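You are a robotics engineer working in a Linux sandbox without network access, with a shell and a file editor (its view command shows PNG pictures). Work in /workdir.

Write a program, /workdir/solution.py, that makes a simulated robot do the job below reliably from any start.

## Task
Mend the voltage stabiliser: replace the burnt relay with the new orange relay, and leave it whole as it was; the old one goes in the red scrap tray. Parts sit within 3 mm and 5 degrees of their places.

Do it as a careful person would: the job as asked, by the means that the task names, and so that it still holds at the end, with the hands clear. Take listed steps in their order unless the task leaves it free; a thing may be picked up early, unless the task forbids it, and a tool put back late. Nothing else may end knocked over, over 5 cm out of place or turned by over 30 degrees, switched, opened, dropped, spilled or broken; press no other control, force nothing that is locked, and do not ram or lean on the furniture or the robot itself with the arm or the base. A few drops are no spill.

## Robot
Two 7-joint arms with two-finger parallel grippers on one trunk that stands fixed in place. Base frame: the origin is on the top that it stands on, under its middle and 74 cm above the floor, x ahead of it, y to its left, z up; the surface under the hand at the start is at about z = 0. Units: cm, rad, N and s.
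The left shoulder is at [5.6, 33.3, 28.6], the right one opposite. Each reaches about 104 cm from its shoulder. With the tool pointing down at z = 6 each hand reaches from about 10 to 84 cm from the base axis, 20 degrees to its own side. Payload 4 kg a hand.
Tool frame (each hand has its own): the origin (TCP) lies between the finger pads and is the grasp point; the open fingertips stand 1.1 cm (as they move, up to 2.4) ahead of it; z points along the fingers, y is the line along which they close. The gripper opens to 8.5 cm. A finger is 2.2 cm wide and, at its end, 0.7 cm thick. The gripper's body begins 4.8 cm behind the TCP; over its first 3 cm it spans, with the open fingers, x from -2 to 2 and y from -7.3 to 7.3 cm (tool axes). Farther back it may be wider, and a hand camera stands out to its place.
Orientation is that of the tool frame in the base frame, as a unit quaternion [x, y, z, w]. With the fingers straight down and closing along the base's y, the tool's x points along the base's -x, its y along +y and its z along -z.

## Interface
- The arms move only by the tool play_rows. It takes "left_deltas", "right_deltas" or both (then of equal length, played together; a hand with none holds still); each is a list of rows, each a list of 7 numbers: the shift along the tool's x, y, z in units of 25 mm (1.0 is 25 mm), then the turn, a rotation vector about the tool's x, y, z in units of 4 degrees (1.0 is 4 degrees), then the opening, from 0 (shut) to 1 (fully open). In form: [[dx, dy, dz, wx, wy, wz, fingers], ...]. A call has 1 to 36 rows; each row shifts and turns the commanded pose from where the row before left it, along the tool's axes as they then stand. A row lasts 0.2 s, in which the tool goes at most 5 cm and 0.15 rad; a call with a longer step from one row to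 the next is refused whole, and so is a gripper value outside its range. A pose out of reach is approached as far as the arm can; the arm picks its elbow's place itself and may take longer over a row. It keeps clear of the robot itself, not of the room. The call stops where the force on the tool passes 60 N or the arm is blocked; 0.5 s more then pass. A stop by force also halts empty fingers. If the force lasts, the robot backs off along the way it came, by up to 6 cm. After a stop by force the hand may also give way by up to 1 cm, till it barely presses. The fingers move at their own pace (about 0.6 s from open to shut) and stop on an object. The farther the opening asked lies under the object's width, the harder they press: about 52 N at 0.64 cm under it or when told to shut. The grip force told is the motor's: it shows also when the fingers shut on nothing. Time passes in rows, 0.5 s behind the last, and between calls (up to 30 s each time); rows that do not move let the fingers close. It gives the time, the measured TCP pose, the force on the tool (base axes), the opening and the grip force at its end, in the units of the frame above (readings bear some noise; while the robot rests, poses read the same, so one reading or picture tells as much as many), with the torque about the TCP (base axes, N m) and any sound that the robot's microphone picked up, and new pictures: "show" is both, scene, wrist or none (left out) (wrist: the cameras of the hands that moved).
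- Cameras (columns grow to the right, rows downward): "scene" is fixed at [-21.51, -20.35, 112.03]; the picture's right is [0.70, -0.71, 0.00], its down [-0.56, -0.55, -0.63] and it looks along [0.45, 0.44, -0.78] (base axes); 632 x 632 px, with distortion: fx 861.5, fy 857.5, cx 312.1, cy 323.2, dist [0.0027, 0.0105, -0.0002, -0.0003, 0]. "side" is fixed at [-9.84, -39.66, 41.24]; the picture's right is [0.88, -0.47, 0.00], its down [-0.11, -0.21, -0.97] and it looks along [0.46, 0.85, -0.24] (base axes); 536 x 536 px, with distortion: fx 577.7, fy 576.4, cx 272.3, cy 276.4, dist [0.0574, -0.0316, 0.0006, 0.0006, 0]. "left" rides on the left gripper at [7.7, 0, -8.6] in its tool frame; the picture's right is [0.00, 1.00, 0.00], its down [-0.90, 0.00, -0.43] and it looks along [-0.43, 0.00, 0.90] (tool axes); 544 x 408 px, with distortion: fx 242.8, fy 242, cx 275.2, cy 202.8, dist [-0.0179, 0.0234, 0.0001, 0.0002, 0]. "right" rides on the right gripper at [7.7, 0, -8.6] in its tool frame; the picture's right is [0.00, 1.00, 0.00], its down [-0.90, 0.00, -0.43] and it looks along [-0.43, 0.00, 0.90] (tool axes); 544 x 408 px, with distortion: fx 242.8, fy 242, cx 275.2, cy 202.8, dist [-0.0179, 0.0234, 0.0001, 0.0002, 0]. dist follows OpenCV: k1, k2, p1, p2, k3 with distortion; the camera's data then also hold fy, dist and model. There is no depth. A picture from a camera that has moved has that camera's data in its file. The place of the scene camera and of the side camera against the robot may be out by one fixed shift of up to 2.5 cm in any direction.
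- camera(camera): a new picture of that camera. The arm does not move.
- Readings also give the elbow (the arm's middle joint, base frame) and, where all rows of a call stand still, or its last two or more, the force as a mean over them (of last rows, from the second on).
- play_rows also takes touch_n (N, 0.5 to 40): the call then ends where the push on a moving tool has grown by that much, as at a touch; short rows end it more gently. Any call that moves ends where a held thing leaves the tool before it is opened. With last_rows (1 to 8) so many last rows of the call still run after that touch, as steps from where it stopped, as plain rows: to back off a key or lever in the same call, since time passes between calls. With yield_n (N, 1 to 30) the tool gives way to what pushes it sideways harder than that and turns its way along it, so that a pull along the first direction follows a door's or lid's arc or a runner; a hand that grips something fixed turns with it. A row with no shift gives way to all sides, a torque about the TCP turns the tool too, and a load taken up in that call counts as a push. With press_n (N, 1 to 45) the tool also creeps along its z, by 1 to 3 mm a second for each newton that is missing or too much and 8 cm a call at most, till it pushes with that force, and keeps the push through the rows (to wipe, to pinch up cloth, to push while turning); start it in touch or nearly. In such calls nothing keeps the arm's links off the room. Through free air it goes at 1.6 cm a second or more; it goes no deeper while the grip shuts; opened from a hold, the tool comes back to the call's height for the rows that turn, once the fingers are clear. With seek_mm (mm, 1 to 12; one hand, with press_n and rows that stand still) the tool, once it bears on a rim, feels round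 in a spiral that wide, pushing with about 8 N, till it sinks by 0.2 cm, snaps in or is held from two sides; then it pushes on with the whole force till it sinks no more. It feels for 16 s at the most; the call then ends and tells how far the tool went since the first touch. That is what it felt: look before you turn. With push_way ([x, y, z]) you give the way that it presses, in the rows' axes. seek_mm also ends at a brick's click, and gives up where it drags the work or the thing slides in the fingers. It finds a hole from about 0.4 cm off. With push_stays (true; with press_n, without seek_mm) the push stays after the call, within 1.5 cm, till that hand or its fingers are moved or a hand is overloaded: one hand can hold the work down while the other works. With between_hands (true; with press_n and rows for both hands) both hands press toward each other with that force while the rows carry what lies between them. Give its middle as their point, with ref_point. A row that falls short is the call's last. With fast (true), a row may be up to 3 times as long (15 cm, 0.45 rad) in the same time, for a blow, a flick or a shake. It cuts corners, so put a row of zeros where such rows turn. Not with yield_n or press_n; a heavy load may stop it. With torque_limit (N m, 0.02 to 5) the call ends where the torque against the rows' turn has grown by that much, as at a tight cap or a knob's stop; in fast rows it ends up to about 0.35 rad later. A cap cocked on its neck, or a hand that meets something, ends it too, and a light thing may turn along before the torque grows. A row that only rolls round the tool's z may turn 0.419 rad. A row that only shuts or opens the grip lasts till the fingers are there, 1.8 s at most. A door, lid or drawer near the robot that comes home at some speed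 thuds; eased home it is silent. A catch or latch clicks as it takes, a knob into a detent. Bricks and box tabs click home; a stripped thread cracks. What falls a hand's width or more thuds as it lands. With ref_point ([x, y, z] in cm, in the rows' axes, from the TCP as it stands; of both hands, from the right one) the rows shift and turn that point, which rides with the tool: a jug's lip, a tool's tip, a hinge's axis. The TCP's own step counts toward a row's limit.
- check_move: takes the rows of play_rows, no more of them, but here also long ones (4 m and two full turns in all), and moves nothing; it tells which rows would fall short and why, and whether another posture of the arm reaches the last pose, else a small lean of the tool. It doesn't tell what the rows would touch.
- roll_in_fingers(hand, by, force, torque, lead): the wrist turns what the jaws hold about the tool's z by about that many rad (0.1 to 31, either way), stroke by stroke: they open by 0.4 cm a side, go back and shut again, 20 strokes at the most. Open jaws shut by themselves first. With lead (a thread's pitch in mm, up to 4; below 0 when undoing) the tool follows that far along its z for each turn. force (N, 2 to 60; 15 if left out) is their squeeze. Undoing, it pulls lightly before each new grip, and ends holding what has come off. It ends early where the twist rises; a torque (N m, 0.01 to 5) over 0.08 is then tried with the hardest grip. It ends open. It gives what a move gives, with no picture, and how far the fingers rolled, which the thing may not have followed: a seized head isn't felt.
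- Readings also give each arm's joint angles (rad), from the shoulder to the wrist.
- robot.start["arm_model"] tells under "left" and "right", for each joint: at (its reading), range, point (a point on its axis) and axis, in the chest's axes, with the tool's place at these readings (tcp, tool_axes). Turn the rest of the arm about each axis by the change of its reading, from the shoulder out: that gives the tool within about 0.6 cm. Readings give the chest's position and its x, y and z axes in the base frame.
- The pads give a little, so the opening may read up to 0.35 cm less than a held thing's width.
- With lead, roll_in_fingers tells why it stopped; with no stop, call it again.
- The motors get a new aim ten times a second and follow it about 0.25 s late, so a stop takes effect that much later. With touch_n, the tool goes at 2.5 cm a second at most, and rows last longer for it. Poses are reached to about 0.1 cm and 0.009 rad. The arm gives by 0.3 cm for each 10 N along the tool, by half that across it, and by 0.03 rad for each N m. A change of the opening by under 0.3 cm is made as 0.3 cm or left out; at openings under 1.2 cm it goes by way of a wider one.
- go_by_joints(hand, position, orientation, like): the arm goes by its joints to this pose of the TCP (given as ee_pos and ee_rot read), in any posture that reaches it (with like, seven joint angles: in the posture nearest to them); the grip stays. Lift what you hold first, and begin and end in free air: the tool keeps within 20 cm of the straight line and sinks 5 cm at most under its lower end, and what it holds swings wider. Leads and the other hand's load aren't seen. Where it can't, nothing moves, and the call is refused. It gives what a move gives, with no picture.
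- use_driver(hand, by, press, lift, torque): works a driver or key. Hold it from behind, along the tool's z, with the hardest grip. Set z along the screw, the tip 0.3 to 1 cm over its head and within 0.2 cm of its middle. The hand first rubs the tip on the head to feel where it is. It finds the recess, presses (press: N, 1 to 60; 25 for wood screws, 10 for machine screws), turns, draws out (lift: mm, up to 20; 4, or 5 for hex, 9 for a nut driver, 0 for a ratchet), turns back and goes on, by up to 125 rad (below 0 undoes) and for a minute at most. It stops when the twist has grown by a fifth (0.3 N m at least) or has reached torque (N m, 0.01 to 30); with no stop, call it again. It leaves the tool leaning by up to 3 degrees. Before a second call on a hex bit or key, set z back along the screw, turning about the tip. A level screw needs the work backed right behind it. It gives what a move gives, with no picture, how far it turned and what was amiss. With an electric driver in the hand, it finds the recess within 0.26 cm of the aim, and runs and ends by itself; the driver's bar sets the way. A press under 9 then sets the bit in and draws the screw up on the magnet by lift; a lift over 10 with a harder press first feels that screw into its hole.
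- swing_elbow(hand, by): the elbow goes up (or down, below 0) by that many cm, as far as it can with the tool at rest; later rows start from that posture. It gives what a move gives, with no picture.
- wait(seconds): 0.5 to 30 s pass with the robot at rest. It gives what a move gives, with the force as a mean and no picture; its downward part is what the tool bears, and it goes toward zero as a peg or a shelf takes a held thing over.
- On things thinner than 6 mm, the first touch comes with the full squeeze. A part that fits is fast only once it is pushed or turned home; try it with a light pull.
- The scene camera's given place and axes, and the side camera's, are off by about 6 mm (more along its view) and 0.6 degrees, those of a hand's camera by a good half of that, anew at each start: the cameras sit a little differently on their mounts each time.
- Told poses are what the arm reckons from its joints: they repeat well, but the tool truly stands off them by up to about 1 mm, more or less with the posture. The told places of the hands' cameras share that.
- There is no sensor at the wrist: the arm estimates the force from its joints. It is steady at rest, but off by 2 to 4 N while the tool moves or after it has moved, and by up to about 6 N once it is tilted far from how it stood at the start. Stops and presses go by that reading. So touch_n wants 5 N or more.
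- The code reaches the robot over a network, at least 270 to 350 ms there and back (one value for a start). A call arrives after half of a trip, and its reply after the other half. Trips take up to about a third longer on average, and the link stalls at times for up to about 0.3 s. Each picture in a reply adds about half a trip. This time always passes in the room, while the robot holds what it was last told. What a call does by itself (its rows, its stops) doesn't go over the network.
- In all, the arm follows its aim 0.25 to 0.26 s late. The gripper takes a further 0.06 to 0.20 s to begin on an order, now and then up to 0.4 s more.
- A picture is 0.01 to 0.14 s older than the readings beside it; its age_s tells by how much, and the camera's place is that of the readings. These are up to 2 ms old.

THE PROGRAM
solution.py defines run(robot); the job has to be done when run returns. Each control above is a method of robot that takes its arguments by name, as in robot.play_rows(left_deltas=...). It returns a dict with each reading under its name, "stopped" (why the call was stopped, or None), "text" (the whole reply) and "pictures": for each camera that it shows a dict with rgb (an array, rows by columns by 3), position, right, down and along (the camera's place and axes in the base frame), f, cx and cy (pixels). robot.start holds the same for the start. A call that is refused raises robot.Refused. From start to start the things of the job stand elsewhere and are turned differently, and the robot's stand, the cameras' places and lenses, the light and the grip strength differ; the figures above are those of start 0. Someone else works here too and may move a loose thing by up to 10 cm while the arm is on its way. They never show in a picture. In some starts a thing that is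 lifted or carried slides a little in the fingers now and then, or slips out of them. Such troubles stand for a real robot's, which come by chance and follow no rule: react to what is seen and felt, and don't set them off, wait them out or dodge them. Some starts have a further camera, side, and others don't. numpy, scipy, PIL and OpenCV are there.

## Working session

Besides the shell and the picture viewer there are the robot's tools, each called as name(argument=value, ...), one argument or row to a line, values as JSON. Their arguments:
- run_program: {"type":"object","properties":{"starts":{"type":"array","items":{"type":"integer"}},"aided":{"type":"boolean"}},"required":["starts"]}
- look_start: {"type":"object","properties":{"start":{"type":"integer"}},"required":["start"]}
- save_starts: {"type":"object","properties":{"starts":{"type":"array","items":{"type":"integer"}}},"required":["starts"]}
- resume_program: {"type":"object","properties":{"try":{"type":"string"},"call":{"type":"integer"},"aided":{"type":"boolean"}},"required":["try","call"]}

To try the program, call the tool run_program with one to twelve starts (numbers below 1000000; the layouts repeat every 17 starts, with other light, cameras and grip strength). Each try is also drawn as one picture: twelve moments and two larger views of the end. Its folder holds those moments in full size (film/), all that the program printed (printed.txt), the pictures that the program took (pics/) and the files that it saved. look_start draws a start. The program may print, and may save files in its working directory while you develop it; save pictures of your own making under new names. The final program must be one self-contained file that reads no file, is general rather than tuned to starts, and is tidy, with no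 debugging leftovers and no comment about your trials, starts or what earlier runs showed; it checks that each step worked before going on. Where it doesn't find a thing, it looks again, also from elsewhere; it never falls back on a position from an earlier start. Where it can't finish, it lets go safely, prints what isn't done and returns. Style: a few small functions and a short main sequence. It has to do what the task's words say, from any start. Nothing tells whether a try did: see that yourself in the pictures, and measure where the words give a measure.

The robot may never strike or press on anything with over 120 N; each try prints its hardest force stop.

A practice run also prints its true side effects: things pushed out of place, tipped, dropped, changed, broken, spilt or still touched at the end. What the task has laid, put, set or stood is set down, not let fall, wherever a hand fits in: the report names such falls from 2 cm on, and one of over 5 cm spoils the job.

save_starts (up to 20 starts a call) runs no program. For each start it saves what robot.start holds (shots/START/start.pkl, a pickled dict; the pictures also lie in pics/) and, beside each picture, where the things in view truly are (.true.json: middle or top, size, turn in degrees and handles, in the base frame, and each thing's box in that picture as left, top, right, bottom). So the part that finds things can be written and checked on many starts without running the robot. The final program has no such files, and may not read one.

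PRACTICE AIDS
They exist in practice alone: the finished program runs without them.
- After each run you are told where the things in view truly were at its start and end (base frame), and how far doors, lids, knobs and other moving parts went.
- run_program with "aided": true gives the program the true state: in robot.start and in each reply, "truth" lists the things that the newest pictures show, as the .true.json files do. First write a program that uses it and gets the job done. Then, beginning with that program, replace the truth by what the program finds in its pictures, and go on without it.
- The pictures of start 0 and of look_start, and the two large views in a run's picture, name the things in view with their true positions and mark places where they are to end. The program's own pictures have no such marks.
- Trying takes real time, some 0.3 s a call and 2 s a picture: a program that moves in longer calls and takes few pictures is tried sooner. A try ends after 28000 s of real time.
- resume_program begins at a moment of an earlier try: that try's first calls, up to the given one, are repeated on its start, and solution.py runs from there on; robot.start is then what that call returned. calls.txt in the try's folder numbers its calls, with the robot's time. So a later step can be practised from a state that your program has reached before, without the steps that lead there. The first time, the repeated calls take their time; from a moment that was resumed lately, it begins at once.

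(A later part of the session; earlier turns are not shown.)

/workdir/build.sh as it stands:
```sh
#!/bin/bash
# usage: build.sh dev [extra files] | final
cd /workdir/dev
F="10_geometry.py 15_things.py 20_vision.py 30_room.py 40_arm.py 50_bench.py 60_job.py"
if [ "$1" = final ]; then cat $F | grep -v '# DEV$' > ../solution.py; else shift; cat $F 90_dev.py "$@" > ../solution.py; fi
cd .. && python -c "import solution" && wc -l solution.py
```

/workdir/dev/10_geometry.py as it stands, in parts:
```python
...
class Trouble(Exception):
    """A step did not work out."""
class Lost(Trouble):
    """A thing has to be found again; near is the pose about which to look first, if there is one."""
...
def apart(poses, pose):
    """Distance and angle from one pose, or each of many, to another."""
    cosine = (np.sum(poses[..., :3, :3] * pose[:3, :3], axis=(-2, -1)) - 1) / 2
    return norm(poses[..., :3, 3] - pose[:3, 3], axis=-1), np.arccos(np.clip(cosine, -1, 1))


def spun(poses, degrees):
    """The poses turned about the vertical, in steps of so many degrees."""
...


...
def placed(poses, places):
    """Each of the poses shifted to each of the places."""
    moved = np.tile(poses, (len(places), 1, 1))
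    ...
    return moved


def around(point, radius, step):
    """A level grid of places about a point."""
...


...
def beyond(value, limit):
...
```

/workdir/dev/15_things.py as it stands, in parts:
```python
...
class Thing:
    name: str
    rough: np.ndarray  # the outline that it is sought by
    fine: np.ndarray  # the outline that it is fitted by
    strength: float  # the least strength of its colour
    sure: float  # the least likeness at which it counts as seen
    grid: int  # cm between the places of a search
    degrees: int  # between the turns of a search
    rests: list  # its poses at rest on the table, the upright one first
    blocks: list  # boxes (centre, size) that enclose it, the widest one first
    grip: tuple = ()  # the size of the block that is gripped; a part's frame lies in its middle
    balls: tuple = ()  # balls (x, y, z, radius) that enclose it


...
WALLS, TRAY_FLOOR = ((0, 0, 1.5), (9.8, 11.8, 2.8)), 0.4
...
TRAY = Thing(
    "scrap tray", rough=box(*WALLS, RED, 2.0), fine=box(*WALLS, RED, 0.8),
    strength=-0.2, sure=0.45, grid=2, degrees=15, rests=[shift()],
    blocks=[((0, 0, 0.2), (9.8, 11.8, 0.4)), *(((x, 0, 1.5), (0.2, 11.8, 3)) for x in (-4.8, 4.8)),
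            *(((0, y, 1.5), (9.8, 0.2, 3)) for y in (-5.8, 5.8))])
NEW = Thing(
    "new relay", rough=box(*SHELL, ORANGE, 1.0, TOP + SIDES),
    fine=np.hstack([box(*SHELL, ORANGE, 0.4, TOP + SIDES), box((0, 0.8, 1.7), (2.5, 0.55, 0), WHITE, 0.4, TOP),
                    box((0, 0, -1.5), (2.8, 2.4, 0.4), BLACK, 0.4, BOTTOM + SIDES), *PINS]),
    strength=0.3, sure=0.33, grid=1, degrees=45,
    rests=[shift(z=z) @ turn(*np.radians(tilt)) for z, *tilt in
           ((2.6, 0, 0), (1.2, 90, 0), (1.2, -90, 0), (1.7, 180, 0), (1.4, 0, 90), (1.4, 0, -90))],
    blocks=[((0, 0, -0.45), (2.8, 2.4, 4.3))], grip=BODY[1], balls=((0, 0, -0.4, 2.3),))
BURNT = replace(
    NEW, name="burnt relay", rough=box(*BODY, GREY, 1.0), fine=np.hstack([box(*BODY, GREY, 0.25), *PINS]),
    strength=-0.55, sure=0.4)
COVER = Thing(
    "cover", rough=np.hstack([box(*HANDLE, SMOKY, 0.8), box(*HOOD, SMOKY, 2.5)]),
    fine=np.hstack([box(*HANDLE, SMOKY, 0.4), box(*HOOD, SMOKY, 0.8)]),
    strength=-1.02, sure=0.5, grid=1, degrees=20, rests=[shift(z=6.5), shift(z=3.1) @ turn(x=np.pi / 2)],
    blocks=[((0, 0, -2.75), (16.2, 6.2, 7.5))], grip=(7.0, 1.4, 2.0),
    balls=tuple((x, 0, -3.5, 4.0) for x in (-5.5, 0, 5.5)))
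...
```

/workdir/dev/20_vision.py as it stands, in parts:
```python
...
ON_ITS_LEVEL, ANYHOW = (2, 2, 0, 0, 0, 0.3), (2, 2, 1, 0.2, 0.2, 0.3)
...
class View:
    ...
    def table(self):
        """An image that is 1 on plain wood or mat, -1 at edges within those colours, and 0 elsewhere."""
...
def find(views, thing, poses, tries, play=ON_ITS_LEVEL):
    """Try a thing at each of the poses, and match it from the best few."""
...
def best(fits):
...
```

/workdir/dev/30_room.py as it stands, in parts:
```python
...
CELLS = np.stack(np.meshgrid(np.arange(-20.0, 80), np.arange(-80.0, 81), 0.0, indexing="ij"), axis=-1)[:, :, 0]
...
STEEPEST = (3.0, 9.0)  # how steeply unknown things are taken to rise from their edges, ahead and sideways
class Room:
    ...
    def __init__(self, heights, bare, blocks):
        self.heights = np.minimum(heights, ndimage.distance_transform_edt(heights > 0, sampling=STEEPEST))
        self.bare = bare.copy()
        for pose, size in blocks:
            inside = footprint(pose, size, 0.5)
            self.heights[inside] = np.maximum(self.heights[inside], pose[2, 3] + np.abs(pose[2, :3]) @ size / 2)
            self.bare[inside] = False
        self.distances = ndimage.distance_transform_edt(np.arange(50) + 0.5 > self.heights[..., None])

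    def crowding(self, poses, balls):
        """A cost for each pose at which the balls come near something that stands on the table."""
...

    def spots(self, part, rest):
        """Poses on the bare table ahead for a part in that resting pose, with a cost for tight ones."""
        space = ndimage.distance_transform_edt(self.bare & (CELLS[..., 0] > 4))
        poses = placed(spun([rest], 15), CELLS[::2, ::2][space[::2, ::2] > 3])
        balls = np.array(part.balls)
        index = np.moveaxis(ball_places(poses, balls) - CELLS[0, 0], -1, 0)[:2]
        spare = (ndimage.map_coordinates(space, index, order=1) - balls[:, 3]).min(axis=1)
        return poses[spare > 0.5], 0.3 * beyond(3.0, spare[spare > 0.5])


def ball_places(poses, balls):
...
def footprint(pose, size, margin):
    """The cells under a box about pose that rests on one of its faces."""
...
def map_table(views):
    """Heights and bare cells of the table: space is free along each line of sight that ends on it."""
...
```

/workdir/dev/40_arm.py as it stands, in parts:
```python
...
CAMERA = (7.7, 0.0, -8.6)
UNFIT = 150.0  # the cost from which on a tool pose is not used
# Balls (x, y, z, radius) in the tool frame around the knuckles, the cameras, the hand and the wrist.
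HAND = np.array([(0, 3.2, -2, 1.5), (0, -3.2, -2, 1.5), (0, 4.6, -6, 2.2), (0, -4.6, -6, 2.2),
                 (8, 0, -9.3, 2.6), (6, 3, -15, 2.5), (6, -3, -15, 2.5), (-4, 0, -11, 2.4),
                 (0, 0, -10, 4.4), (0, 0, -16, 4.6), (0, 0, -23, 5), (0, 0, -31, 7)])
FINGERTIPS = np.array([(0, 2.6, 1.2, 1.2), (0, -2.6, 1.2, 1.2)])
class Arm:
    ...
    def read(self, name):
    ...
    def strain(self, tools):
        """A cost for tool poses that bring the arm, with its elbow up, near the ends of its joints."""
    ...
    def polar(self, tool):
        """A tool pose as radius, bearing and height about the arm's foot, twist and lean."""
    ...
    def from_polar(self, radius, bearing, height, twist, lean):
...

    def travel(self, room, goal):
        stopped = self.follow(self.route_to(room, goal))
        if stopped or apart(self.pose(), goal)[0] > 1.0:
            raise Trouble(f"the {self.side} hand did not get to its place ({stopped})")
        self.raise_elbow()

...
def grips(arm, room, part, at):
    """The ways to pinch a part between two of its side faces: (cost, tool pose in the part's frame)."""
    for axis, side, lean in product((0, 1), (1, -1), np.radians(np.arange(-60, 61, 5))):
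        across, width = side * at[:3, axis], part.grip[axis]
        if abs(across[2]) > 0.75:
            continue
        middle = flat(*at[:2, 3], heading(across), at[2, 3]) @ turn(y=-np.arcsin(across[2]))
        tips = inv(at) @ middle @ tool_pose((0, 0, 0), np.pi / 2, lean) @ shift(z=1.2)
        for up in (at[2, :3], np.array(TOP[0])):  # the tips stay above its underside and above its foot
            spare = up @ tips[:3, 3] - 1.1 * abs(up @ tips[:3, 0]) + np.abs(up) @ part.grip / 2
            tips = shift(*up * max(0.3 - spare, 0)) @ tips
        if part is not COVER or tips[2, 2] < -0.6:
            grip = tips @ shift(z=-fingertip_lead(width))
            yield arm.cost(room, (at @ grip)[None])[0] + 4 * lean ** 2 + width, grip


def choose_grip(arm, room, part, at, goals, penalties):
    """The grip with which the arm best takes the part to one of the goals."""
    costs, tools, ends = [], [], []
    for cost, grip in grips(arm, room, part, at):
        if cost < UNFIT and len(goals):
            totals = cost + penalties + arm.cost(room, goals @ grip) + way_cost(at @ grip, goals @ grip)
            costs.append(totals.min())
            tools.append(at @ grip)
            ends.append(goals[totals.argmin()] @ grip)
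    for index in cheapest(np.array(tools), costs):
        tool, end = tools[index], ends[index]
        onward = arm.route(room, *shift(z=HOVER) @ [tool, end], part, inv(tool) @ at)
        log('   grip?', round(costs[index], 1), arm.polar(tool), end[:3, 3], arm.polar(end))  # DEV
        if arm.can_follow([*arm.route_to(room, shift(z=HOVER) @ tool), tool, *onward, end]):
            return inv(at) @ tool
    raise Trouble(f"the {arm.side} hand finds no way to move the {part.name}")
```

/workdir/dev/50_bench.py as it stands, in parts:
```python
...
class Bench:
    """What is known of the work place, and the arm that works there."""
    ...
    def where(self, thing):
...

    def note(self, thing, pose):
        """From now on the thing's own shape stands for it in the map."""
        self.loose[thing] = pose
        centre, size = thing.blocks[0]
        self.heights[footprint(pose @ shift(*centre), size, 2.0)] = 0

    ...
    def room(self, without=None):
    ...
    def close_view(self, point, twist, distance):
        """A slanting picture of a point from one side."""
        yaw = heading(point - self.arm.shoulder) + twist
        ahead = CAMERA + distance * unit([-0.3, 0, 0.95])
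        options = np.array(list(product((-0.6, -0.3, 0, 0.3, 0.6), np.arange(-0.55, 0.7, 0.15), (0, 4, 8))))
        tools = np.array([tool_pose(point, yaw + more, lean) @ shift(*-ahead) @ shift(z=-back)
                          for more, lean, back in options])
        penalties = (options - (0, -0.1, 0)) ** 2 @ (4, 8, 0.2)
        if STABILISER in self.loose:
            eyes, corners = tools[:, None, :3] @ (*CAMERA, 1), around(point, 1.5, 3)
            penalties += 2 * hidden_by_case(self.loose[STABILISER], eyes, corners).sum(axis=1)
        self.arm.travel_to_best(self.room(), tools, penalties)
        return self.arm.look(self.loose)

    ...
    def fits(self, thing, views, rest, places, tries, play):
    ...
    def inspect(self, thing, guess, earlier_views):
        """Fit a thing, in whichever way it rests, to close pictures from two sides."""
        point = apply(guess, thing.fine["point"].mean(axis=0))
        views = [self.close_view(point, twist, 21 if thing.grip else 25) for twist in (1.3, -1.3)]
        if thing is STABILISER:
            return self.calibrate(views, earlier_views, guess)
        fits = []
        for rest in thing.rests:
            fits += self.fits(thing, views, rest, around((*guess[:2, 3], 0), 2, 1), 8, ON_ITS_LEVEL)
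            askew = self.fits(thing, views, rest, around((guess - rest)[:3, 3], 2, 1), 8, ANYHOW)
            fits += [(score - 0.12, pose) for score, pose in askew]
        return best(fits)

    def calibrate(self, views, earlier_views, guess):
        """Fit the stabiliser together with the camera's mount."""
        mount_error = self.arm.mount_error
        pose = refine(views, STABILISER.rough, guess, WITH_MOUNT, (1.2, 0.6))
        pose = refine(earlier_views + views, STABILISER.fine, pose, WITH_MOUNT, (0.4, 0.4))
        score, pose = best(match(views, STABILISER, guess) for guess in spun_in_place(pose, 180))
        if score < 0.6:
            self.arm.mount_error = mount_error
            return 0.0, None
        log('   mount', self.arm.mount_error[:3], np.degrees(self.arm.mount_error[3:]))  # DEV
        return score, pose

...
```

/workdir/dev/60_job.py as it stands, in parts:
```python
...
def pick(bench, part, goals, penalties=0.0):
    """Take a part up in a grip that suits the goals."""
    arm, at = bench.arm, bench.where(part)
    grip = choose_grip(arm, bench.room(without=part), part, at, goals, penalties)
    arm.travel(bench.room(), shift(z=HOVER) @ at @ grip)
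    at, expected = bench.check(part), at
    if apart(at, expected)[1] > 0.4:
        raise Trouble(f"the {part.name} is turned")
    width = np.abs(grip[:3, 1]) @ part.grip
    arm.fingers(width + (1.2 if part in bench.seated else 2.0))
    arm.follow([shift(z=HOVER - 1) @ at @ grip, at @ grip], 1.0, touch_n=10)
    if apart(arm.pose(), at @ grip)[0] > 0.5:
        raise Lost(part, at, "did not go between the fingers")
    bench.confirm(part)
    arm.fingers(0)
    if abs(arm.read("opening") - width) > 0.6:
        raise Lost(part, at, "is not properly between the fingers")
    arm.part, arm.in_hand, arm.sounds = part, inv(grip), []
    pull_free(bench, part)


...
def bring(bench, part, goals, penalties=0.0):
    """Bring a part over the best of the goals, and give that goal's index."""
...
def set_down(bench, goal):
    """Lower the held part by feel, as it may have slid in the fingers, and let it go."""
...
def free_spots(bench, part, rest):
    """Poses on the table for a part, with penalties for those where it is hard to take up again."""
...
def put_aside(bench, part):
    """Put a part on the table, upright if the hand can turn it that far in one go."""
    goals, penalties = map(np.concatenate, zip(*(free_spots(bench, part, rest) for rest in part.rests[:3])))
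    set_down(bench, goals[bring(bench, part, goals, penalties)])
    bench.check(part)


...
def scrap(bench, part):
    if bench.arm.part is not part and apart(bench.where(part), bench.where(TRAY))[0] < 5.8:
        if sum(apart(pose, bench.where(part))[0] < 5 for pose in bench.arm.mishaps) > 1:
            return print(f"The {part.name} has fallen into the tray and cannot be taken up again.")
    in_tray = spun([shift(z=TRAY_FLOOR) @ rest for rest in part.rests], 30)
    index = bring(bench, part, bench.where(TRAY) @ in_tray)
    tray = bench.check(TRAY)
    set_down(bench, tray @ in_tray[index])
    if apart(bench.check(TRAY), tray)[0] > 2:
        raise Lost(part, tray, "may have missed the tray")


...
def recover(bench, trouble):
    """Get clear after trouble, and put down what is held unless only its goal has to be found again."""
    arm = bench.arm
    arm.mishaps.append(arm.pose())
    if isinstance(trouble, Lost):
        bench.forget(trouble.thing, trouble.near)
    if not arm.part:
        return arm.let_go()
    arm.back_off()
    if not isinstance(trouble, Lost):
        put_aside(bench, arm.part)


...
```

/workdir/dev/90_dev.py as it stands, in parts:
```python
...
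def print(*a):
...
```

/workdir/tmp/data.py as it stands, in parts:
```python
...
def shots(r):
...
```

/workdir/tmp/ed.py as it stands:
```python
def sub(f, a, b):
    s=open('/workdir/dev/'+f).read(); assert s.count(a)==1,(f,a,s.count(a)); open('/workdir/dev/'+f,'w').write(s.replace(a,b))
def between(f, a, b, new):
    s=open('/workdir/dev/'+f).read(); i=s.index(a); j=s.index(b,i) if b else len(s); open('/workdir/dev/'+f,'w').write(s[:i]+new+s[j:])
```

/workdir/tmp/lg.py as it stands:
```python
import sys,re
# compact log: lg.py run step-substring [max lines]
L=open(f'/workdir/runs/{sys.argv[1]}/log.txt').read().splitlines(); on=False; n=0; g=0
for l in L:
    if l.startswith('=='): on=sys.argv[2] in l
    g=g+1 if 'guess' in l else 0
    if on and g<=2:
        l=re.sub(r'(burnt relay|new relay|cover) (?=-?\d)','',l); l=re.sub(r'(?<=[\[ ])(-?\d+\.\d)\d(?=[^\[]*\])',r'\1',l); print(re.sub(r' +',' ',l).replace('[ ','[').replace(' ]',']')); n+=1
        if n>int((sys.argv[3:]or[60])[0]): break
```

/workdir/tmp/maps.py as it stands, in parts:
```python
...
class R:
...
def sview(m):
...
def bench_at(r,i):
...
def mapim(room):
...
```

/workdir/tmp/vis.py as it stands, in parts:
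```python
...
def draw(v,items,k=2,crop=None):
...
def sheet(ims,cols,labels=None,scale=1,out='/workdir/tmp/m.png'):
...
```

```bash
cd /workdir; python tmp/lg.py 028_start38 '' 16 | tail -8; python tmp/lg.py 028_start23 'table cover' 12; python tmp/lg.py 028_start23 scrap 24; cd tmp; cat > t.py <<'E'
from maps import *
from vis import draw
S=shots('028_start38'); b=Bench(R()); b.heights,b.bare=map_table([sview(m) for m in S[:4]])
b2,S2=bench_at('027_start38',10)
sheet([mapim(b.room()),mapim(b2.room()),cv2.imread(S[8]['file'])],3)
E
python t.py
```

```text
inspect #9 0.78 [30.5 13.9 1.4] err [-0.0 -0.0 0.2] yaw 90.7 tilt 90/90
== stand_on_table new relay t 92.8 cpu 38
!! Trouble: the left hand finds no way to move the new relay.
!! Trouble: the left hand finds no way to move the new relay.
!! Trouble: the left hand finds no way to move the new relay.
!! Trouble: the left hand finds no way to move the new relay.
!! Trouble: the left hand finds no way to move the new relay.
!! Trouble: the left hand finds no way to move the new relay.
== stand_on_table cover t 262.6 cpu 63
!! Trouble: the left hand finds no way to move the cover.
 grip? 4.2 [23.3 -0.9 15.2 2.4 0.] [34. 18. 8.2] [31.7 -0.4 8.2 2.0 0.]
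check #23 stabiliser 0.92 [19.9 14.3 0.] err [-0.0 0.0 0.] yaw -180.0 tilt 0/0
confirm #24 stabiliser 0.48 [19.9 14.3 0.] err [-0.0 0.0 0.] yaw -180.0 tilt 0/0
 set [0.0 -0.0 0.0]
check #25 0.91 [34.0 17.9 6.5] err [0.0 0.0 0.] yaw 179.8 tilt 0/0
== scrap burnt relay t 315.8 cpu 66
 grip? 9.7 [23.6 -0.9 10.7 -0.6 -0.3] [23.5 34.8 4.2] [17.6 0.1 4.2 -0.6 -0.3]
check #27 stabiliser 0.88 [19.9 14.3 0.] err [-0.0 0.0 0.] yaw -179.8 tilt 0/0
confirm #28 stabiliser 0.37 [19.9 14.3 0.] err [-0.0 0.0 0.] yaw -179.8 tilt 0/0
DROP burnt relay
!! Trouble: the burnt relay has left the fingers.
 guess #31 0.86 [24.4 34.7 1.6] err [-0.0 0.0 0.0] yaw 179.1 tilt 86/90
 guess #31 0.54 [24.9 33.8 4.5] err [0.4 -0.3 2.5] yaw 0.9 tilt 9/90
inspect #33 0.77 [24.4 34.5 1.2] err [-0.0 -0.1 -0.4] yaw -178.0 tilt 90/90
 grip? 39.5 [18.4 0.0 2.8 1.5 0.7] [23.8 34.6 3.2] [17.9 0.0 3.2 2.5 0.7]
check #34 0.9 [24.4 34.7 1.2] err [-0.0 0.0 -0.4] yaw -179.9 tilt 90/90
!! Trouble: the burnt relay did not go between the fingers.
 guess #37 0.84 [24.4 34.7 1.6] err [-0.0 -0.0 0.0] yaw 180.0 tilt 91/90
inspect #39 0.75 [24.3 34.9 1.2] err [-0.1 0.2 -0.4] yaw -0.2 tilt 90/90
 grip? 54.5 [18.3 0.0 2.8 1.4 0.7] [23.8 34.6 3.2] [17.9 0.0 3.2 2.5 0.7]
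check #40 0.84 [24.4 34.7 1.2] err [-0.0 0.0 -0.4] yaw -0.0 tilt 90/90
!! Trouble: the burnt relay did not go between the fingers.
 guess #43 0.85 [24.5 34.7 1.6] err [-0.0 0.0 0.] yaw 179.5 tilt 89/90
inspect #45 0.7 [24.4 34.7 1.6] err [-0.0 -0. 0.0] yaw -0.0 tilt 92/90
!! The burnt relay has fallen into the tray and cannot be taken up again.
```

```bash
cd /workdir/tmp; cat > t.py <<'E'
from ep import *
from vis import draw
b,S=bench_at('028_start23',34); b.seated=set(); at=b.loose[BURNT]@np.eye(4); at[2,3]=1.6; room=b.room(without=BURNT); arm=b.arm
for c,g in list(grips(arm,room,BURNT,at))[::4]:
    T=(at@g)[None]
    if c<150: print(round(c),arm.polar(T[0])[3:],arm.strain(T).round(),[int(room.crowding(T,x[None])[0]) for x in np.vstack([HAND,FINGERTIPS])])
S=shots('028_start38'); V=[sview(S[i]) for i in (8,9)]; ims=[]
for known in (1,0):
  F=[best(find(V,NEW,placed(spun([r],45),around((30.5,14,0),2,1)),8)) for r in NEW.rests]; print([round(f[0],2) for f in F])
  if known: ims=[draw(v,[(NEW.fine,f[1])],4,330) for v in V for f in (best(F[1:3]),best(F[4:]))]
  for v in V: v.known={}
sheet(ims,4)
E
python t.py
```

```text
95 [-1.64 -0.7 ] [0.] [0, 1, 0, 0, 52, 33, 0, 0, 1, 0, 0, 0, 0, 5]
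119 [-1.7   0.35] [110.] [0, 0, 0, 0, 0, 0, 0, 0, 0, 0, 0, 2, 0, 5]
30 [1.5  0.61] [22.] [1, 0, 0, 0, 0, 0, 0, 1, 0, 0, 0, 0, 5, 0]
123 [1.52 0.96] [5.] [4, 2, 3, 0, 0, 0, 0, 48, 28, 21, 0, 0, 5, 0]
[np.float64(0.24), np.float64(0.75), np.float64(0.75), np.float64(0.17), np.float64(0.74), np.float64(0.78)]
[np.float64(0.24), np.float64(0.75), np.float64(0.75), np.float64(0.17), np.float64(0.74), np.float64(0.78)]
```

View /workdir/tmp/m.png

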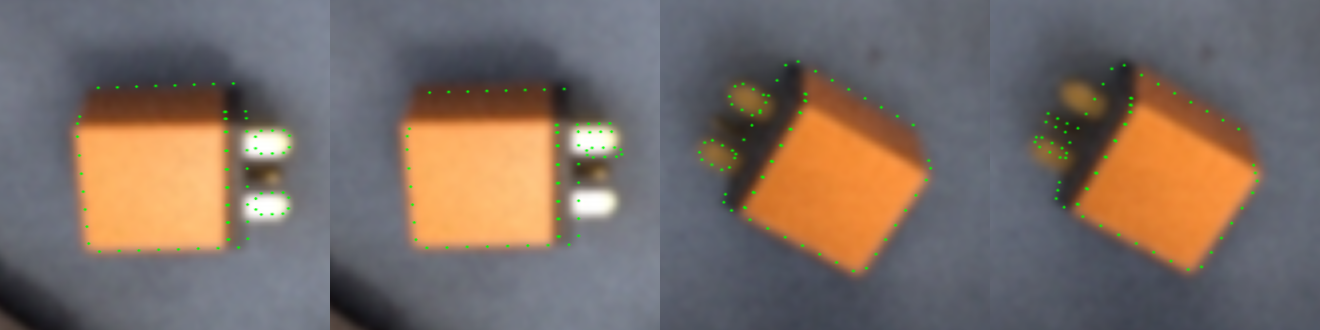

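```bash
cd /workdir; awk '$2==35 || $2==41' runs/028_start23/joints.txt | cut -c1-150 | head -4;  awk '$2>=10 && $2<=22' runs/028_start23/joints.txt | grep -E "stopped|left" | cut -c1-150; python tmp/lg.py 028_start23 'table new' | grep -v guess; python - <<'E'
import json
for i,l in enumerate(open('runs/028_start23/meta.txt')):
    m=json.loads(l)
    if i in (34,35,41): print(m['known']['red scrap tray'])
E
```

```text
389.1 35 [18.4   0.05  8.76  1.5   0.7 ] [-2.14 -0.6  -2.75  2.45  0.58  0.64 -2.74]  
392.5 35 [18.4   0.06  3.38  1.47  0.69] [-2.02 -0.84 -2.6   2.48  0.47  0.36 -2.67]  stopped in row 6 (left hand): the force on the tool changed by a
393.7 35 [18.45  0.06  3.39  1.47  0.69] [-2.03 -0.84 -2.61  2.48  0.47  0.36 -2.66]  
395.3 35 [18.44  0.05  9.39  1.47  0.7 ] [-1.92 -0.63 -2.48  2.46  0.39  0.58 -2.49]  
133.7 12 [42.36 -1.07 11.93  1.49  0.3 ] [ 1.38  0.54  0.14  1.87  0.32  0.81 -1.91]  left the tool
211.9 19 [43.25 -1.47  2.85 -1.67  0.17] [ 1.15  0.75 -0.3   1.86  0.06  0.59  1.72]  stopped in row 23 (left hand): the force on the tool changed by 
258.5 22 [43.34 -1.44  3.61 -1.7   0.87] [ 0.89  1.03 -0.13  1.58 -0.64  1.18  2.6 ]  stopped in row 24 (left hand): the force on the tool changed by 
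== stand_on_table new relay t 98.6 cpu 40
 grip? 21.0 [41.9 -0.9 2.7 1.5 0.7] [11.5 -10. 3.6] [43.3 -1.4 3.6 1.4 -0.7]
check #10 0.96 [32.8 0.7 1.2] err [-0.0 -0.0 0.] yaw 0.0 tilt 90/90
confirm #11 0.88 [32.8 0.7 1.2] err [-0.0 -0.0 0.] yaw 0.0 tilt 90/90
DROP new relay
!! Trouble: the new relay has left the fingers.
inspect #16 0.93 [30.4 -5.2 1.2] err [0.0 -0.0 0.] yaw 0.3 tilt 90/90
 grip? 28.0 [45.1 -1. 2.8 0.5 0.1] [10.2 -10. 2.8] [43.2 -1.4 2.8 -1.6 0.1]
check #17 0.9 [30.4 -5.2 1.2] err [0.0 -0.0 0.] yaw 0.5 tilt 90/90
confirm #18 0.77 [30.4 -5.2 1.2] err [0.0 -0.0 0.] yaw 0.5 tilt 90/90
 set [0.0 -0.0 0.0]
check #19 0.92 [10.0 -10.0 1.2] err [0.0 -0.0 0.] yaw -0.0 tilt 90/90
 grip? 9.0 [43.3 -1.4 2.8 1.4 -0.7] [11.6 -10. 3.5] [43.3 -1.4 3.5 -1.7 0.8]
check #20 0.89 [10.0 -10.0 1.2] err [0.0 -0.0 0.] yaw -0.2 tilt 90/90
confirm #21 0.53 [10.0 -10.0 1.2] err [0.0 -0.0 0.] yaw -0.2 tilt 90/90
 set [0.0 0.0 0.0]
check #22 0.55 [10.0 -10.0 2.6] err [0.0 -0.0 -0.0] yaw 0.2 tilt 0/0
{'centre': [23.3, 35.5, 1.5], 'yaw': -89.0, 'tilt': 0}
{'centre': [23.3, 35.5, 1.5], 'yaw': -89.0, 'tilt': 0}
{'centre': [23.3, 35.5, 1.5], 'yaw': -89.0, 'tilt': 0}
```

```bash
cd /workdir; awk '{k=$4 $5} k!=p && $2>=22 {print} {p=k}' runs/028_start23/joints.txt | cut -c1-92 | awk 'NR%2==0' | head -24; python - <<'E'
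import re,glob,numpy as np
for f in sorted(glob.glob('runs/02[678]*/joints.txt')):
    Q=np.array([re.findall(r'\[(.*?)\]',l)[1].split() for l in open(f)],float); print(f[5:16],len(Q),np.abs(Q).max(0),(np.abs(Q[:,2])>1.57).sum(),np.argmax(np.abs(Q[:,2])>1.57))
E
```

```text
239.2 22 [43.41 -1.45  5.07  1.45 -0.7 ] [ 1.24  0.91  0.32  1.68 -0.88  1.24 -0.39]  
248.5 22 [43.39 -1.44  9.45 -1.7   0.87] [ 0.51  1.12 -0.84  1.56 -0.04  1.1   2.02]  
258.5 22 [43.34 -1.44  3.61 -1.7   0.87] [ 0.89  1.03 -0.13  1.58 -0.64  1.18  2.6 ]  stoppe
262.6 22 [43.4  -1.44  9.57 -1.7   0.87] [ 0.88  0.92 -0.15  1.58 -0.62  1.26  2.52]  
268.2 23 [43.37 -1.44 15.59 -1.7   0.87] [ 0.88  0.81 -0.14  1.57 -0.62  1.36  2.45]  
281.0 23 [23.32 -0.93 21.28  2.47  0.  ] [ 0.75 -0.05 -0.17  2.24 -0.01  0.94 -2.45]  
286.8 24 [23.17 -0.93 15.21  2.47  0.  ] [ 0.86  0.08 -0.07  2.38  0.01  0.69 -2.48]  
291.3 25 [23.31 -0.93 17.38  2.47  0.  ] [ 0.86  0.03 -0.07  2.33  0.01  0.78 -2.47] pop 
296.2 25 [31.75 -0.49 14.15  2.06  0.  ] [ 0.59  0.27  0.12  2.17 -0.05  0.7  -2.  ]  
303.8 25 [31.8  -0.49  8.23  2.06  0.  ] [ 0.57  0.42  0.1   2.24 -0.09  0.48 -1.96]  stoppe
306.8 25 [31.78 -0.49 14.3   2.06 -0.  ] [ 0.6   0.27  0.13  2.17 -0.05  0.71 -2.  ]  
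315.8 26 [23.5  -0.93 19.77  0.   -0.1 ] [ 0.57  0.07 -0.38  2.2   0.03  0.98 -0.04]  
325.4 28 [23.56 -0.94 10.77 -0.66 -0.35] [ 0.8   0.46 -0.44  2.19  0.4   0.91  0.06]  
329.9 29 [23.59 -0.94 12.92 -0.66 -0.35] [ 0.77  0.41 -0.46  2.17  0.36  0.97  0.11] pop 
337.0 29 [17.92  0.04 14.15 -0.63 -0.35] [ 0.13  0.24 -0.08  2.32  0.19  0.92  0.25]  left t
341.4 29 [17.87  0.04 20.21 -0.63 -0.35] [ 0.11  0.1  -0.08  2.21  0.15  1.16  0.31]  
350.1 30 [20.87  0.04 25.82  0.   -0.1 ] [-0.06 -0.1  -0.02  2.12  0.    1.22  0.01]  
362.6 32 [18.33  0.08 13.17  0.7  -0.1 ] [-0.2   0.1  -0.02  2.48 -0.09  0.66 -0.54]  
383.3 34 [18.38  0.05  8.78  1.5   0.7 ] [-1.59 -0.98 -1.87  2.44 -0.45  0.65 -1.49]  
392.5 35 [18.4   0.06  3.38  1.47  0.69] [-2.02 -0.84 -2.6   2.48  0.47  0.36 -2.67]  stoppe
395.3 35 [18.44  0.05  9.39  1.47  0.7 ] [-1.92 -0.63 -2.48  2.46  0.39  0.58 -2.49]  
404.1 35 [19.29 -0.06 25.9  -1.25 -0.1 ] [-0.85  0.98 -2.27  2.17  0.66  1.79 -0.3 ]  
418.3 37 [19.29  0.25 25.89  1.25 -0.1 ] [-2.56  0.27 -2.32  2.18  0.11  1.17 -1.32]  
433.9 39 [18.93  0.   13.04 -1.22 -0.25] [-2.39 -0.2  -2.52  2.43  0.17  0.68  0.95]  
026_start21 91 [2.27 1.03 1.76 2.46 1.18 1.52 2.56] 1 66
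026_start25 90 [1.48 0.95 0.95 2.51 1.07 1.52 2.67] 0 0
027_start23 236 [1.96 0.99 1.62 2.48 1.04 1.52 2.71] 1 183
027_start34 311 [1.81 1.09 1.7  2.52 1.34 1.67 2.92] 1 7
027_start36 177 [1.51 1.05 1.1  2.48 1.41 1.7  2.63] 0 0
027_start38 354 [3.01 1.92 2.99 2.53 1.1  1.75 2.98] 182 81
028_start23 135 [2.78 1.12 2.76 2.48 0.9  1.8  2.79] 52 82
028_start38 42 [0.92 0.37 0.56 2.27 0.32 1.52 2.27] 0 0
```

```bash
cd /workdir; PYTHONPATH=tmp python - <<'E'
from ed import *
sub('15_things.py','((2.6, 0, 0), (1.2, 90, 0), (1.2, -90, 0), (1.7, 180, 0), (1.4, 0, 90), (1.4, 0, -90))','((2.6, 0, 0), (1.2, 90, 0), (1.2, -90, 0), (1.4, 0, 90), (1.4, 0, -90), (1.7, 180, 0))')
sub('15_things.py','the upright one first','upright first and the rare ones from the fourth on')
between('30_room.py','        self.heights = np.minimum(heights','    def spots(','''        slopes = ndimage.distance_transform_edt(heights > 0, sampling=STEEPEST)
        self.heights, self.bare = np.minimum(heights, slopes) - 1, bare.copy()
        for pose, size in blocks:
            inside, top = footprint(pose, size, 0.5), pose[2, 3] + np.abs(pose[2, :3]) @ size / 2
            self.heights[inside], self.bare[inside] = np.maximum(self.heights[inside], round(top)), False
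        free = (np.arange(50) > self.heights[..., None]) | (self.heights[..., None] < 1)
        self.distances = ndimage.distance_transform_edt(free)

    def crowding(self, poses, balls):
        """A cost for each pose at which the balls come near something that stands on the table."""
        index = np.moveaxis(ball_places(poses, balls) - CELLS[0, 0], -1, 0)
        gaps = ndimage.map_coordinates(self.distances, index, order=1, mode="nearest") - balls[:, 3]
        return (2 * beyond(2.3, gaps) + 20 * beyond(0.8, gaps)).sum(axis=1)

''')
sub('40_arm.py','UNFIT = 150.0','UNFIT = 250.0')
sub('40_arm.py','''    def travel(self, room, goal):
''','''    def unwind(self, room):
        """Turn the upper arm back, high over the table, if it has rolled over."""
        if abs(self.read("joint angles")[2]) > 1.6:
            bearing = np.clip(self.polar(self.pose())[1], -0.7, 0.7)
            self.travel(room, self.from_polar(30, bearing, 42, 0, 0))
            self.reply = self.robot.go_by_joints(
                hand=self.side, position=self.read("ee_pos"), orientation=self.read("ee_rot"),
                like=[float(self.roll_sign * bearing), 0, 0, 1.6, 0, 1.5, 0])

    def travel(self, room, goal):
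''')
sub('50_bench.py','''        """A slanting picture of a point from one side."""
''','''        """A slanting picture of a point from one side."""
        self.arm.unwind(self.room())
''')
sub('60_job.py','''    grip = choose_grip(''','''    arm.unwind(bench.room())
    grip = choose_grip(''')
sub('60_job.py','''        put_aside(bench, arm.part)
''','''        arm.unwind(bench.room())
        put_aside(bench, arm.part)
''')
sub('60_job.py','part.rests[:3]','part.rests[:5]')
between('50_bench.py','''        fits = []
        for rest in thing.rests:
''','    def calibrate','''        fits, below = [], (*guess[:2, 3], TRAY_FLOOR * self.in_tray(guess))
        for index, rest in enumerate(thing.rests):
            for place, play, doubt in ((below, ON_ITS_LEVEL, 0.0), ((guess - rest)[:3, 3], ANYHOW, 0.12)):
                fits += [(score - doubt - 0.1 * (index > 2), pose)
                         for score, pose in self.fits(thing, views, rest, around(place, 2, 1), 8, play)]
        return best(fits)

''')
sub('50_bench.py','''    def note(self''','''    def in_tray(self, pose):
        return TRAY in self.loose and all(np.abs(inv(self.loose[TRAY]) @ pose)[:2, 3] < np.divide(WALLS[1][:2], 2))

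    def note(self''')
sub('60_job.py','apart(bench.where(part), bench.where(TRAY))[0] < 5.8','bench.in_tray(bench.where(part))')
sub('40_arm.py','''raise Trouble(f"the {arm.side} hand finds no way to move the {part.name}")''','''raise Lost(part, at, "cannot be moved from where it seems to be")''')
E
cat > dev/x_side.py <<'E'


# DEV harness: lays the cover on its side first
_put_aside, ONCE = put_aside, [1]
def put_aside(bench, part):
    _put_aside(bench, part)
    if part is COVER and ONCE:
        ONCE.pop(); goals, penalties = bench.room(without=part).spots(part, part.rests[1])
        penalties = penalties + np.random.default_rng(1).random(len(goals)) * 20
        set_down(bench, goals[bring(bench, part, goals, penalties)])
        raise Lost(part, bench.arm.pose(), 'was laid on its side')
E
./build.sh dev x_side.py x_drop.py; cd tmp; cat > t.py <<'E'
from ep import *
b,S=bench_at('028_start23',26); b.seated={BURNT}; arm=b.arm; T=S[26]['tool']; arm.pose=lambda:T; s.log=print
room=b.room(without=COVER); goals,pen=room.spots(COVER,COVER.rests[1]); print(len(goals))
choose_grip(arm,room,COVER,b.loose[COVER],goals,pen)
goals2,pen2=map(np.concatenate,zip(*(free_spots(b,COVER,r) for r in COVER.rests)))
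for at in goals[::len(goals)//7]:
    try: choose_grip(arm,room,COVER,at,goals2,pen2)
    except Trouble as e: print(e,at[:3,3],at[:3,2])
E
python t.py
```

```text
1137 solution.py
5Traceback (most recent call last):
  File "/workdir/tmp/t.py", line 4, in <module>
    choose_grip(arm,room,COVER,b.loose[COVER],goals,pen)
    ~~~~~~~~~~~^^^^^^^^^^^^^^^^^^^^^^^^^^^^^^^^^^^^^^^^^
  File "/workdir/solution.py", line 638, in choose_grip
    raise Lost(part, at, "cannot be moved from where it seems to be")
solution.Lost: the cover cannot be moved from where it seems to be
```

```bash
cd /workdir; sed -i 's/.spots(part, part.rests\[1\])/.spots(part, part.rests[0]); goals = goals @ shift(0, -2.7, -6.5) @ part.rests[1]/' dev/x_side.py; ./build.sh dev x_side.py x_drop.py; cd tmp; sed -i 's/room.spots(COVER,COVER.rests\[1\]);/room.spots(COVER,COVER.rests[0]); goals=goals@shift(0,-2.7,-6.5)@COVER.rests[1];/' t.py; python t.py
```

```text
1137 solution.py
34Traceback (most recent call last):
  File "/workdir/tmp/t.py", line 4, in <module>
    choose_grip(arm,room,COVER,b.loose[COVER],goals,pen)
    ~~~~~~~~~~~^^^^^^^^^^^^^^^^^^^^^^^^^^^^^^^^^^^^^^^^^
  File "/workdir/solution.py", line 638, in choose_grip
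    raise Lost(part, at, "cannot be moved from where it seems to be")
solution.Lost: the cover cannot be moved from where it seems to be
```

```bash
cd /workdir; PYTHONPATH=tmp python - <<'E'
from ed import *
sub('30_room.py','''        return poses[spare > 0.5], 0.3 * beyond(3.0, spare[spare > 0.5])
''','''        return poses[spare > -0.7], (0.3 * beyond(3.0, spare) + 20 * beyond(0.7, spare))[spare > -0.7]
''')
E
./build.sh dev x_side.py x_drop.py; cd tmp; sed -i "s/028_start23',26/026_start21',19/; s/S\[26\]/S[19]/" t.py; python t.py
```

```text
1137 solution.py
696
   grip? 220.4 [29.11  0.24  7.6   1.33 -0.26] [15.8  -2.    3.19] [36.35 -1.3   3.19 -1.84  1.31]
   grip? 13.9 [51.33 -1.46  4.61 -1.68  0.7 ] [15.46 -7.61  7.65] [41.7  -1.34  7.65  1.6  -0.87]
   grip? 13.5 [44.06 -1.36  4.59  1.88 -0.79] [15.49 -8.    7.69] [42.08 -1.34  7.69 -1.8   0.79]
the cover cannot be moved from where it seems to be [ 11.66 -19.35   3.1 ] [-0.87 -0.5   0.  ]
the cover cannot be moved from where it seems to be [11.66 -5.35  3.1 ] [-0.87 -0.5   0.  ]
the cover cannot be moved from where it seems to be [13.39 -3.3   3.1 ] [-0.97  0.26  0.  ]
   grip? 16.0 [31.02  0.04  4.61  1.79  0.7 ] [34.   38.49  7.65] [28.53  0.19  7.65 -1.76 -0.87]
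   grip? 14.7 [39.88 -0.44  4.61 -1.13  0.7 ] [34.   38.49  7.65] [28.53  0.19  7.65 -1.76 -0.87]
   grip? 24.4 [45.18 -0.56  4.61  0.82  0.7 ] [34.   38.49  7.65] [28.53  0.19  7.65 -1.76 -0.87]
```

```bash
cd /workdir; sed -i 's/tips\[2, 2\] < -0.6/tips[2, 2] < -0.25/' dev/40_arm.py; sed -i 's/goals = goals @ shift(0, -2.7, -6.5) @ part.rests\[1\]/goals = goals @ shift(0, -2.7, -6.5) @ part.rests[1]; goals = np.vstack([goals, goals @ turn(z=np.pi)])/' dev/x_side.py; ./build.sh dev x_side.py x_drop.py; cd tmp; sed -i 's/print(len(goals))/goals=np.vstack([goals,goals@turn(z=np.pi)]); pen=np.r_[pen,pen]/' t.py; python t.py
```

```text
1137 solution.py
   grip? 12.8 [29.03  0.23  7.69 -1.8  -0.79] [17.89 -4.    3.36] [38.86 -1.26  3.36 -1.88  0.79]
   grip? 13.1 [51.32 -1.46  4.61 -1.68  0.52] [15.46 -7.61  7.54] [41.7  -1.34  7.54  1.6  -1.05]
the cover cannot be moved from where it seems to be [ 11.66 -19.35   3.1 ] [-0.87 -0.5   0.  ]
the cover cannot be moved from where it seems to be [13.39 -3.3   3.1 ] [-0.97  0.26  0.  ]
   grip? 12.6 [39.93 -0.45  4.61 -1.12  0.52] [34.   38.49  7.54] [28.53  0.19  7.54 -1.76 -1.05]
   grip? 13.2 [46.96 -1.36  4.61 -2.04  0.52] [15.46 -7.61  7.54] [41.7  -1.34  7.54  1.6  -1.05]
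the cover cannot be moved from where it seems to be [11.39 -3.3   3.1 ] [-0.97  0.26  0.  ]
   grip? 26.9 [28.06 -0.01  4.59  1.06  0.79] [34.   38.51  7.69] [28.54  0.19  7.69 -1.77 -0.79]
the cover cannot be moved from where it seems to be [50.61  8.7   3.1 ] [0.97 0.26 0.  ]
```

run_program(
  starts=[38,34],
  aided=true,
)

```text
start 38: the program crashed; ended at 294 s after 110 calls; force stops 0; side effects: none; picture: runs/029_start38/film.png
truly, at the start (base frame, cm): voltage stabiliser middle [19.0, 20.6, 3.9], turned -94.0 degrees; orange relay middle [19.3, 25.6, 9.1], turned 86.0 degrees; orange relay middle [18.6, 15.7, 9.1], turned 86.0 degrees; orange relay middle [30.9, 13.6, 1.2], turned -143.0 degrees; clear cover middle [19.0, 20.6, 10.8], turned -94.0 degrees; burnt relay middle [19.0, 20.6, 9.1], turned 86.0 degrees; red scrap tray top [35.5, 25.5, 0.4], turned 59.0 degrees; orange pack cover middle [46.3, -15.5, 6.6], turned -90.0 degrees; relay block middle [26.8, 4.0, 0.8], turned -90.0 degrees; cell holder middle [36.3, -15.5, 0.9], turned -90.0 degrees; cell holder middle [26.8, -15.5, 0.9], turned -90.0 degrees; yellow banana plug middle [40.7, 58.2, 0.6], turned 90.0 degrees; leaflet middle [59.4, 23.1, 13.3], turned -80.0 degrees; yellow banana plug middle [40.7, 63.4, 0.6], turned 90.0 degrees; red scrap tray middle [35.5, 25.5, 1.5], turned -121.0 degrees; yellow banana lead middle [28.5, 60.8, 0.3]
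truly, at the end (base frame, cm): voltage stabiliser middle [19.0, 20.6, 3.9], turned -94.0 degrees; orange relay middle [19.3, 25.6, 9.1], turned 86.0 degrees; orange relay middle [18.6, 15.7, 9.1], turned 86.0 degrees; orange relay middle [36.0, 8.1, 2.2], turned -120.0 degrees; clear cover middle [34.1, 39.9, 3.8], turned 180.0 degrees; burnt relay middle [19.0, 20.6, 9.1], turned 86.0 degrees; red scrap tray top [35.5, 25.5, 0.4], turned 59.0 degrees; red scrap tray middle [35.5, 25.5, 1.5], turned -121.0 degrees; yellow banana plug middle [40.7, 58.2, 0.6], turned 90.0 degrees; yellow banana lead middle [28.5, 60.8, 0.3]; yellow banana plug middle [40.7, 63.4, 0.6], turned 90.0 degrees; leaflet middle [59.4, 23.1, 13.3], turned -80.0 degrees; black banana plug middle [40.7, 70.2, 0.6], turned 90.0 degrees; teal cell middle [31.6, -45.8, 3.8], turned -60.0 degrees; teal cell middle [27.0, -45.8, 3.8], turned 160.0 degrees; teal cell middle [31.6, -50.0, 3.8], turned 80.0 degrees
Trouble: the new relay has left the fingers.
Traceback (most recent call last):
  File "solution.py", line 1137, in run
    _run(robot)
    ~~~~^^^^^^^
  File "solution.py", line 1099, in run
    _run0(robot)
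    ~~~~~^^^^^^^
  File "solution.py", line 1043, in run
    if stuck or not attempt(bench, step, thing):
                    ~~~~~~~^^^^^^^^^^^^^^^^^^^^
  File "solution.py", line 1089, in attempt
    return _attempt(bench, step, thing)
  File "solution.py", line 1021, in attempt
    step(bench, thing)
    ~~~~^^^^^^^^^^^^^^
  File "solution.py", line 952, in stand_on_table
    put_aside(bench, part)
    ~~~~~~~~~^^^^^^^^^^^^^
  File "solution.py", line 1108, in put_aside
    penalties = penalties + np.random.default_rng(1).random(len(goals)) * 20
                ~~~~~~~~~~^~~~~~~~~~~~~~~~~~~~~~~~~~~~~~~~~~~~~~~~~~~~~~~~~~
ValueError: operands could not be broadcast together with shapes (536,) (1072,)

start 34: the program ran to its end; ended at 1195 s after 484 calls; force stops 0; side effects: none; picture: runs/029_start34/film.png
truly, at the start (base frame, cm): voltage stabiliser middle [24.1, 20.8, 3.9], turned -88.0 degrees; orange relay middle [23.9, 25.8, 9.1], turned 92.0 degrees; orange relay middle [24.3, 15.8, 9.1], turned 92.0 degrees; orange relay middle [39.0, 14.0, 1.2], turned -97.0 degrees; clear cover middle [24.1, 20.8, 10.8], turned -88.0 degrees; burnt relay middle [24.1, 20.8, 9.1], turned 92.0 degrees; red scrap tray top [28.3, 40.0, 0.4], turned 90.0 degrees; orange pack cover middle [46.3, -15.5, 6.6], turned -90.0 degrees; relay block middle [26.8, 4.0, 0.8], turned -90.0 degrees; leaflet middle [56.5, 19.3, 13.3], turned -98.0 degrees; cell holder middle [36.3, -15.5, 0.9], turned -90.0 degrees; cell holder middle [26.8, -15.5, 0.9], turned -90.0 degrees; blue spacer middle [37.3, -27.5, 1.5], turned 90.0 degrees; black thumb nut middle [43.3, -27.5, 0.8], turned 90.0 degrees; red scrap tray middle [28.3, 40.0, 1.5], turned -90.0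 degrees; blue spacer middle [37.3, -32.5, 1.5], turned 90.0 degrees
truly, at the end (base frame, cm): voltage stabiliser middle [24.1, 20.8, 3.9], turned -88.0 degrees; orange relay middle [23.9, 25.8, 9.1], turned 92.0 degrees; orange relay middle [24.3, 15.8, 9.1], turned 92.0 degrees; orange relay middle [24.1, 20.8, 9.1], turned 93.0 degrees; clear cover middle [-1.0, 13.7, 3.2], turned -77.0 degrees; burnt relay middle [28.4, 40.1, 2.6], turned 120.0 degrees; red scrap tray top [28.3, 40.0, 0.4], turned 90.0 degrees; teal cell middle [31.6, -45.8, 3.8], turned -60.0 degrees; teal cell middle [27.0, -45.8, 3.8], turned 160.0 degrees; teal cell middle [31.6, -50.0, 3.8], turned 80.0 degrees; teal cell middle [27.0, -50.0, 3.8], turned 90.0 degrees; teal cell middle [31.6, -54.2, 3.8], turned 10.0 degrees; blue spacer middle [37.3, -32.5, 1.5], turned 90.0 degrees; cell block middle [29.3, -50.0, 1.2], turned -90.0 degrees; fuse block middle [39.8, -38.7, 0.7], turned -90.0 degrees; green contact board middle [41.0, -50.0, 2.1], turned -90.0 degrees
Trouble: the new relay has left the fingers.
Trouble: the cover has left the fingers.
Trouble: the cover has left the fingers.
Trouble: the cover has left the fingers.
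Trouble: the cover was not found.
Trouble: the cover was not found.
Trouble: the cover was not found.
Trouble: the cover was not found.
Trouble: the cover was not found.
Trouble: the cover was not found.
Trouble: the cover was not found.
Trouble: the cover was not found.
Not done: put the cover back.
```

```bash
cd /workdir; sed -i 's/penalties = penalties + np/penalties = np.r_[penalties, penalties] + np/' dev/x_side.py; python tmp/lg.py 029_start34 cover 34 | grep -v guess;  grep -B1 "left the" runs/029_start34/joints.txt | cut -c1-120
```

```text
== stand_on_table cover t 261.4 cpu 71
 grip? 4.8 [22. -0.6 15.4 -0.9 -0.2] [10. 15.6 8.4] [17.7 -1.3 8.4 -0.2 -0.2]
check #23 stabiliser 0.83 [24.1 20.8 0.] err [0.0 0.0 0.] yaw -179.5 tilt 0/0
confirm #24 stabiliser 0.4 [24.1 20.8 0.] err [0.0 0.0 0.] yaw -179.5 tilt 0/0
!! Trouble: the cover has left the fingers.
inspect #29 0.86 [9.6 15.8 6.5] err [0. -0. 0.] yaw -179.4 tilt 0/0
== fit cover t 406.3 cpu 87
 grip? 6.1 [18.3 -1.3 8.3 -0.0 -0.7] [24.1 20.0 15.3] [22.3 -0.6 15.3 -0.9 -0.7]
check #39 0.76 [9.6 15.3 6.5] err [0.0 -0.4 0.] yaw -179.6 tilt 0/0
confirm #40 0.46 [9.6 15.3 6.5] err [0.0 -0.4 0.] yaw -179.6 tilt 0/0
!! Trouble: the cover has left the fingers.
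inspect #45 0.85 [9.5 15.9 6.5] err [-0.0 0.0 0.] yaw 179.8 tilt 0/0
 grip? 10.1 [17.7 -1.3 8.4 3.0 0.2] [24.1 20.5 15.4] [22.0 -0.6 15.4 2.2 0.2]
check #46 0.96 [9.6 15.8 6.5] err [0.0 -0.0 0.] yaw 179.7 tilt 0/0
confirm #47 0.7 [9.6 15.8 6.5] err [0.0 -0.0 0.] yaw 179.7 tilt 0/0
!! Trouble: the cover has left the fingers.
inspect #52 0.25 [3.0 14.7 2.7] err [1.4 0.4 -0.0] yaw 179.7 tilt 97/138
inspect #54 0.37 [-3.1 13.0 3.1] err [0.5 0.0 -0.1] yaw 2.1 tilt 90/138
inspect #56 0.3 [-3.1 13.2 3.1] err [0.5 0.1 -0.1] yaw -1.2 tilt 90/138
!! Trouble: the cover was not found.
inspect #61 0.25 [-3.2 13.6 3.1] err [0.4 0.3 -0.1] yaw -3.5 tilt 90/138
inspect #63 0.43 [-1.9 8.8 4.8] err [1.6 -4.2 2.1] yaw -0.0 tilt 101/138
inspect #65 0.33 [-0.8 13.5 6.5] err [0.1 -0.1 0.6] yaw 175.2 tilt 0/138
!! Trouble: the cover was not found.
inspect #71 0.28 [33.0 27.3 6.5] err [34.0 13.6 0.6] yaw -0.6 tilt 0/138
126.8 12 [37.47 -0.53  8.87  0.41  0.18] [ 0.7   0.43  0.14  2.21  0.07  0.35 -0.52]  
131.5 12 [41.14 -0.62  8.7   1.07  0.17] [ 1.01  0.54  0.38  2.03 -0.07  0.54 -1.07]  left the tool
--
286.5 25 [17.76 -1.34 14.35 -0.23 -0.26] [ 0.57  0.35 -1.03  2.32  0.36  0.94 -0.3 ]  
290.8 25 [17.77 -1.34 11.73 -0.24 -0.27] [ 1.13  0.28 -0.34  2.38  0.17  0.77 -0.03]  stopped in row 3 (left hand): the 
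--
422.3 41 [18.79 -1.37  8.36 -0.08 -0.7 ] [ 1.27  0.7  -0.21  2.06  0.14  1.1  -0.13]  
424.8 41 [18.86 -1.37 10.55 -0.08 -0.7 ] [ 1.26  0.65 -0.22  2.05  0.13  1.16 -0.12]  stopped in row 9 (left hand): the 
--
484.3 48 [17.96 -1.37 10.72  3.06  0.26] [-1.25 -0.36 -2.4   2.38 -0.25  0.76 -2.63]  
485.7 48 [17.96 -1.36 14.51  3.05  0.26] [-1.18 -0.25 -2.35  2.32 -0.14  0.9  -2.76]  stopped in row 2 (left hand): the 
```

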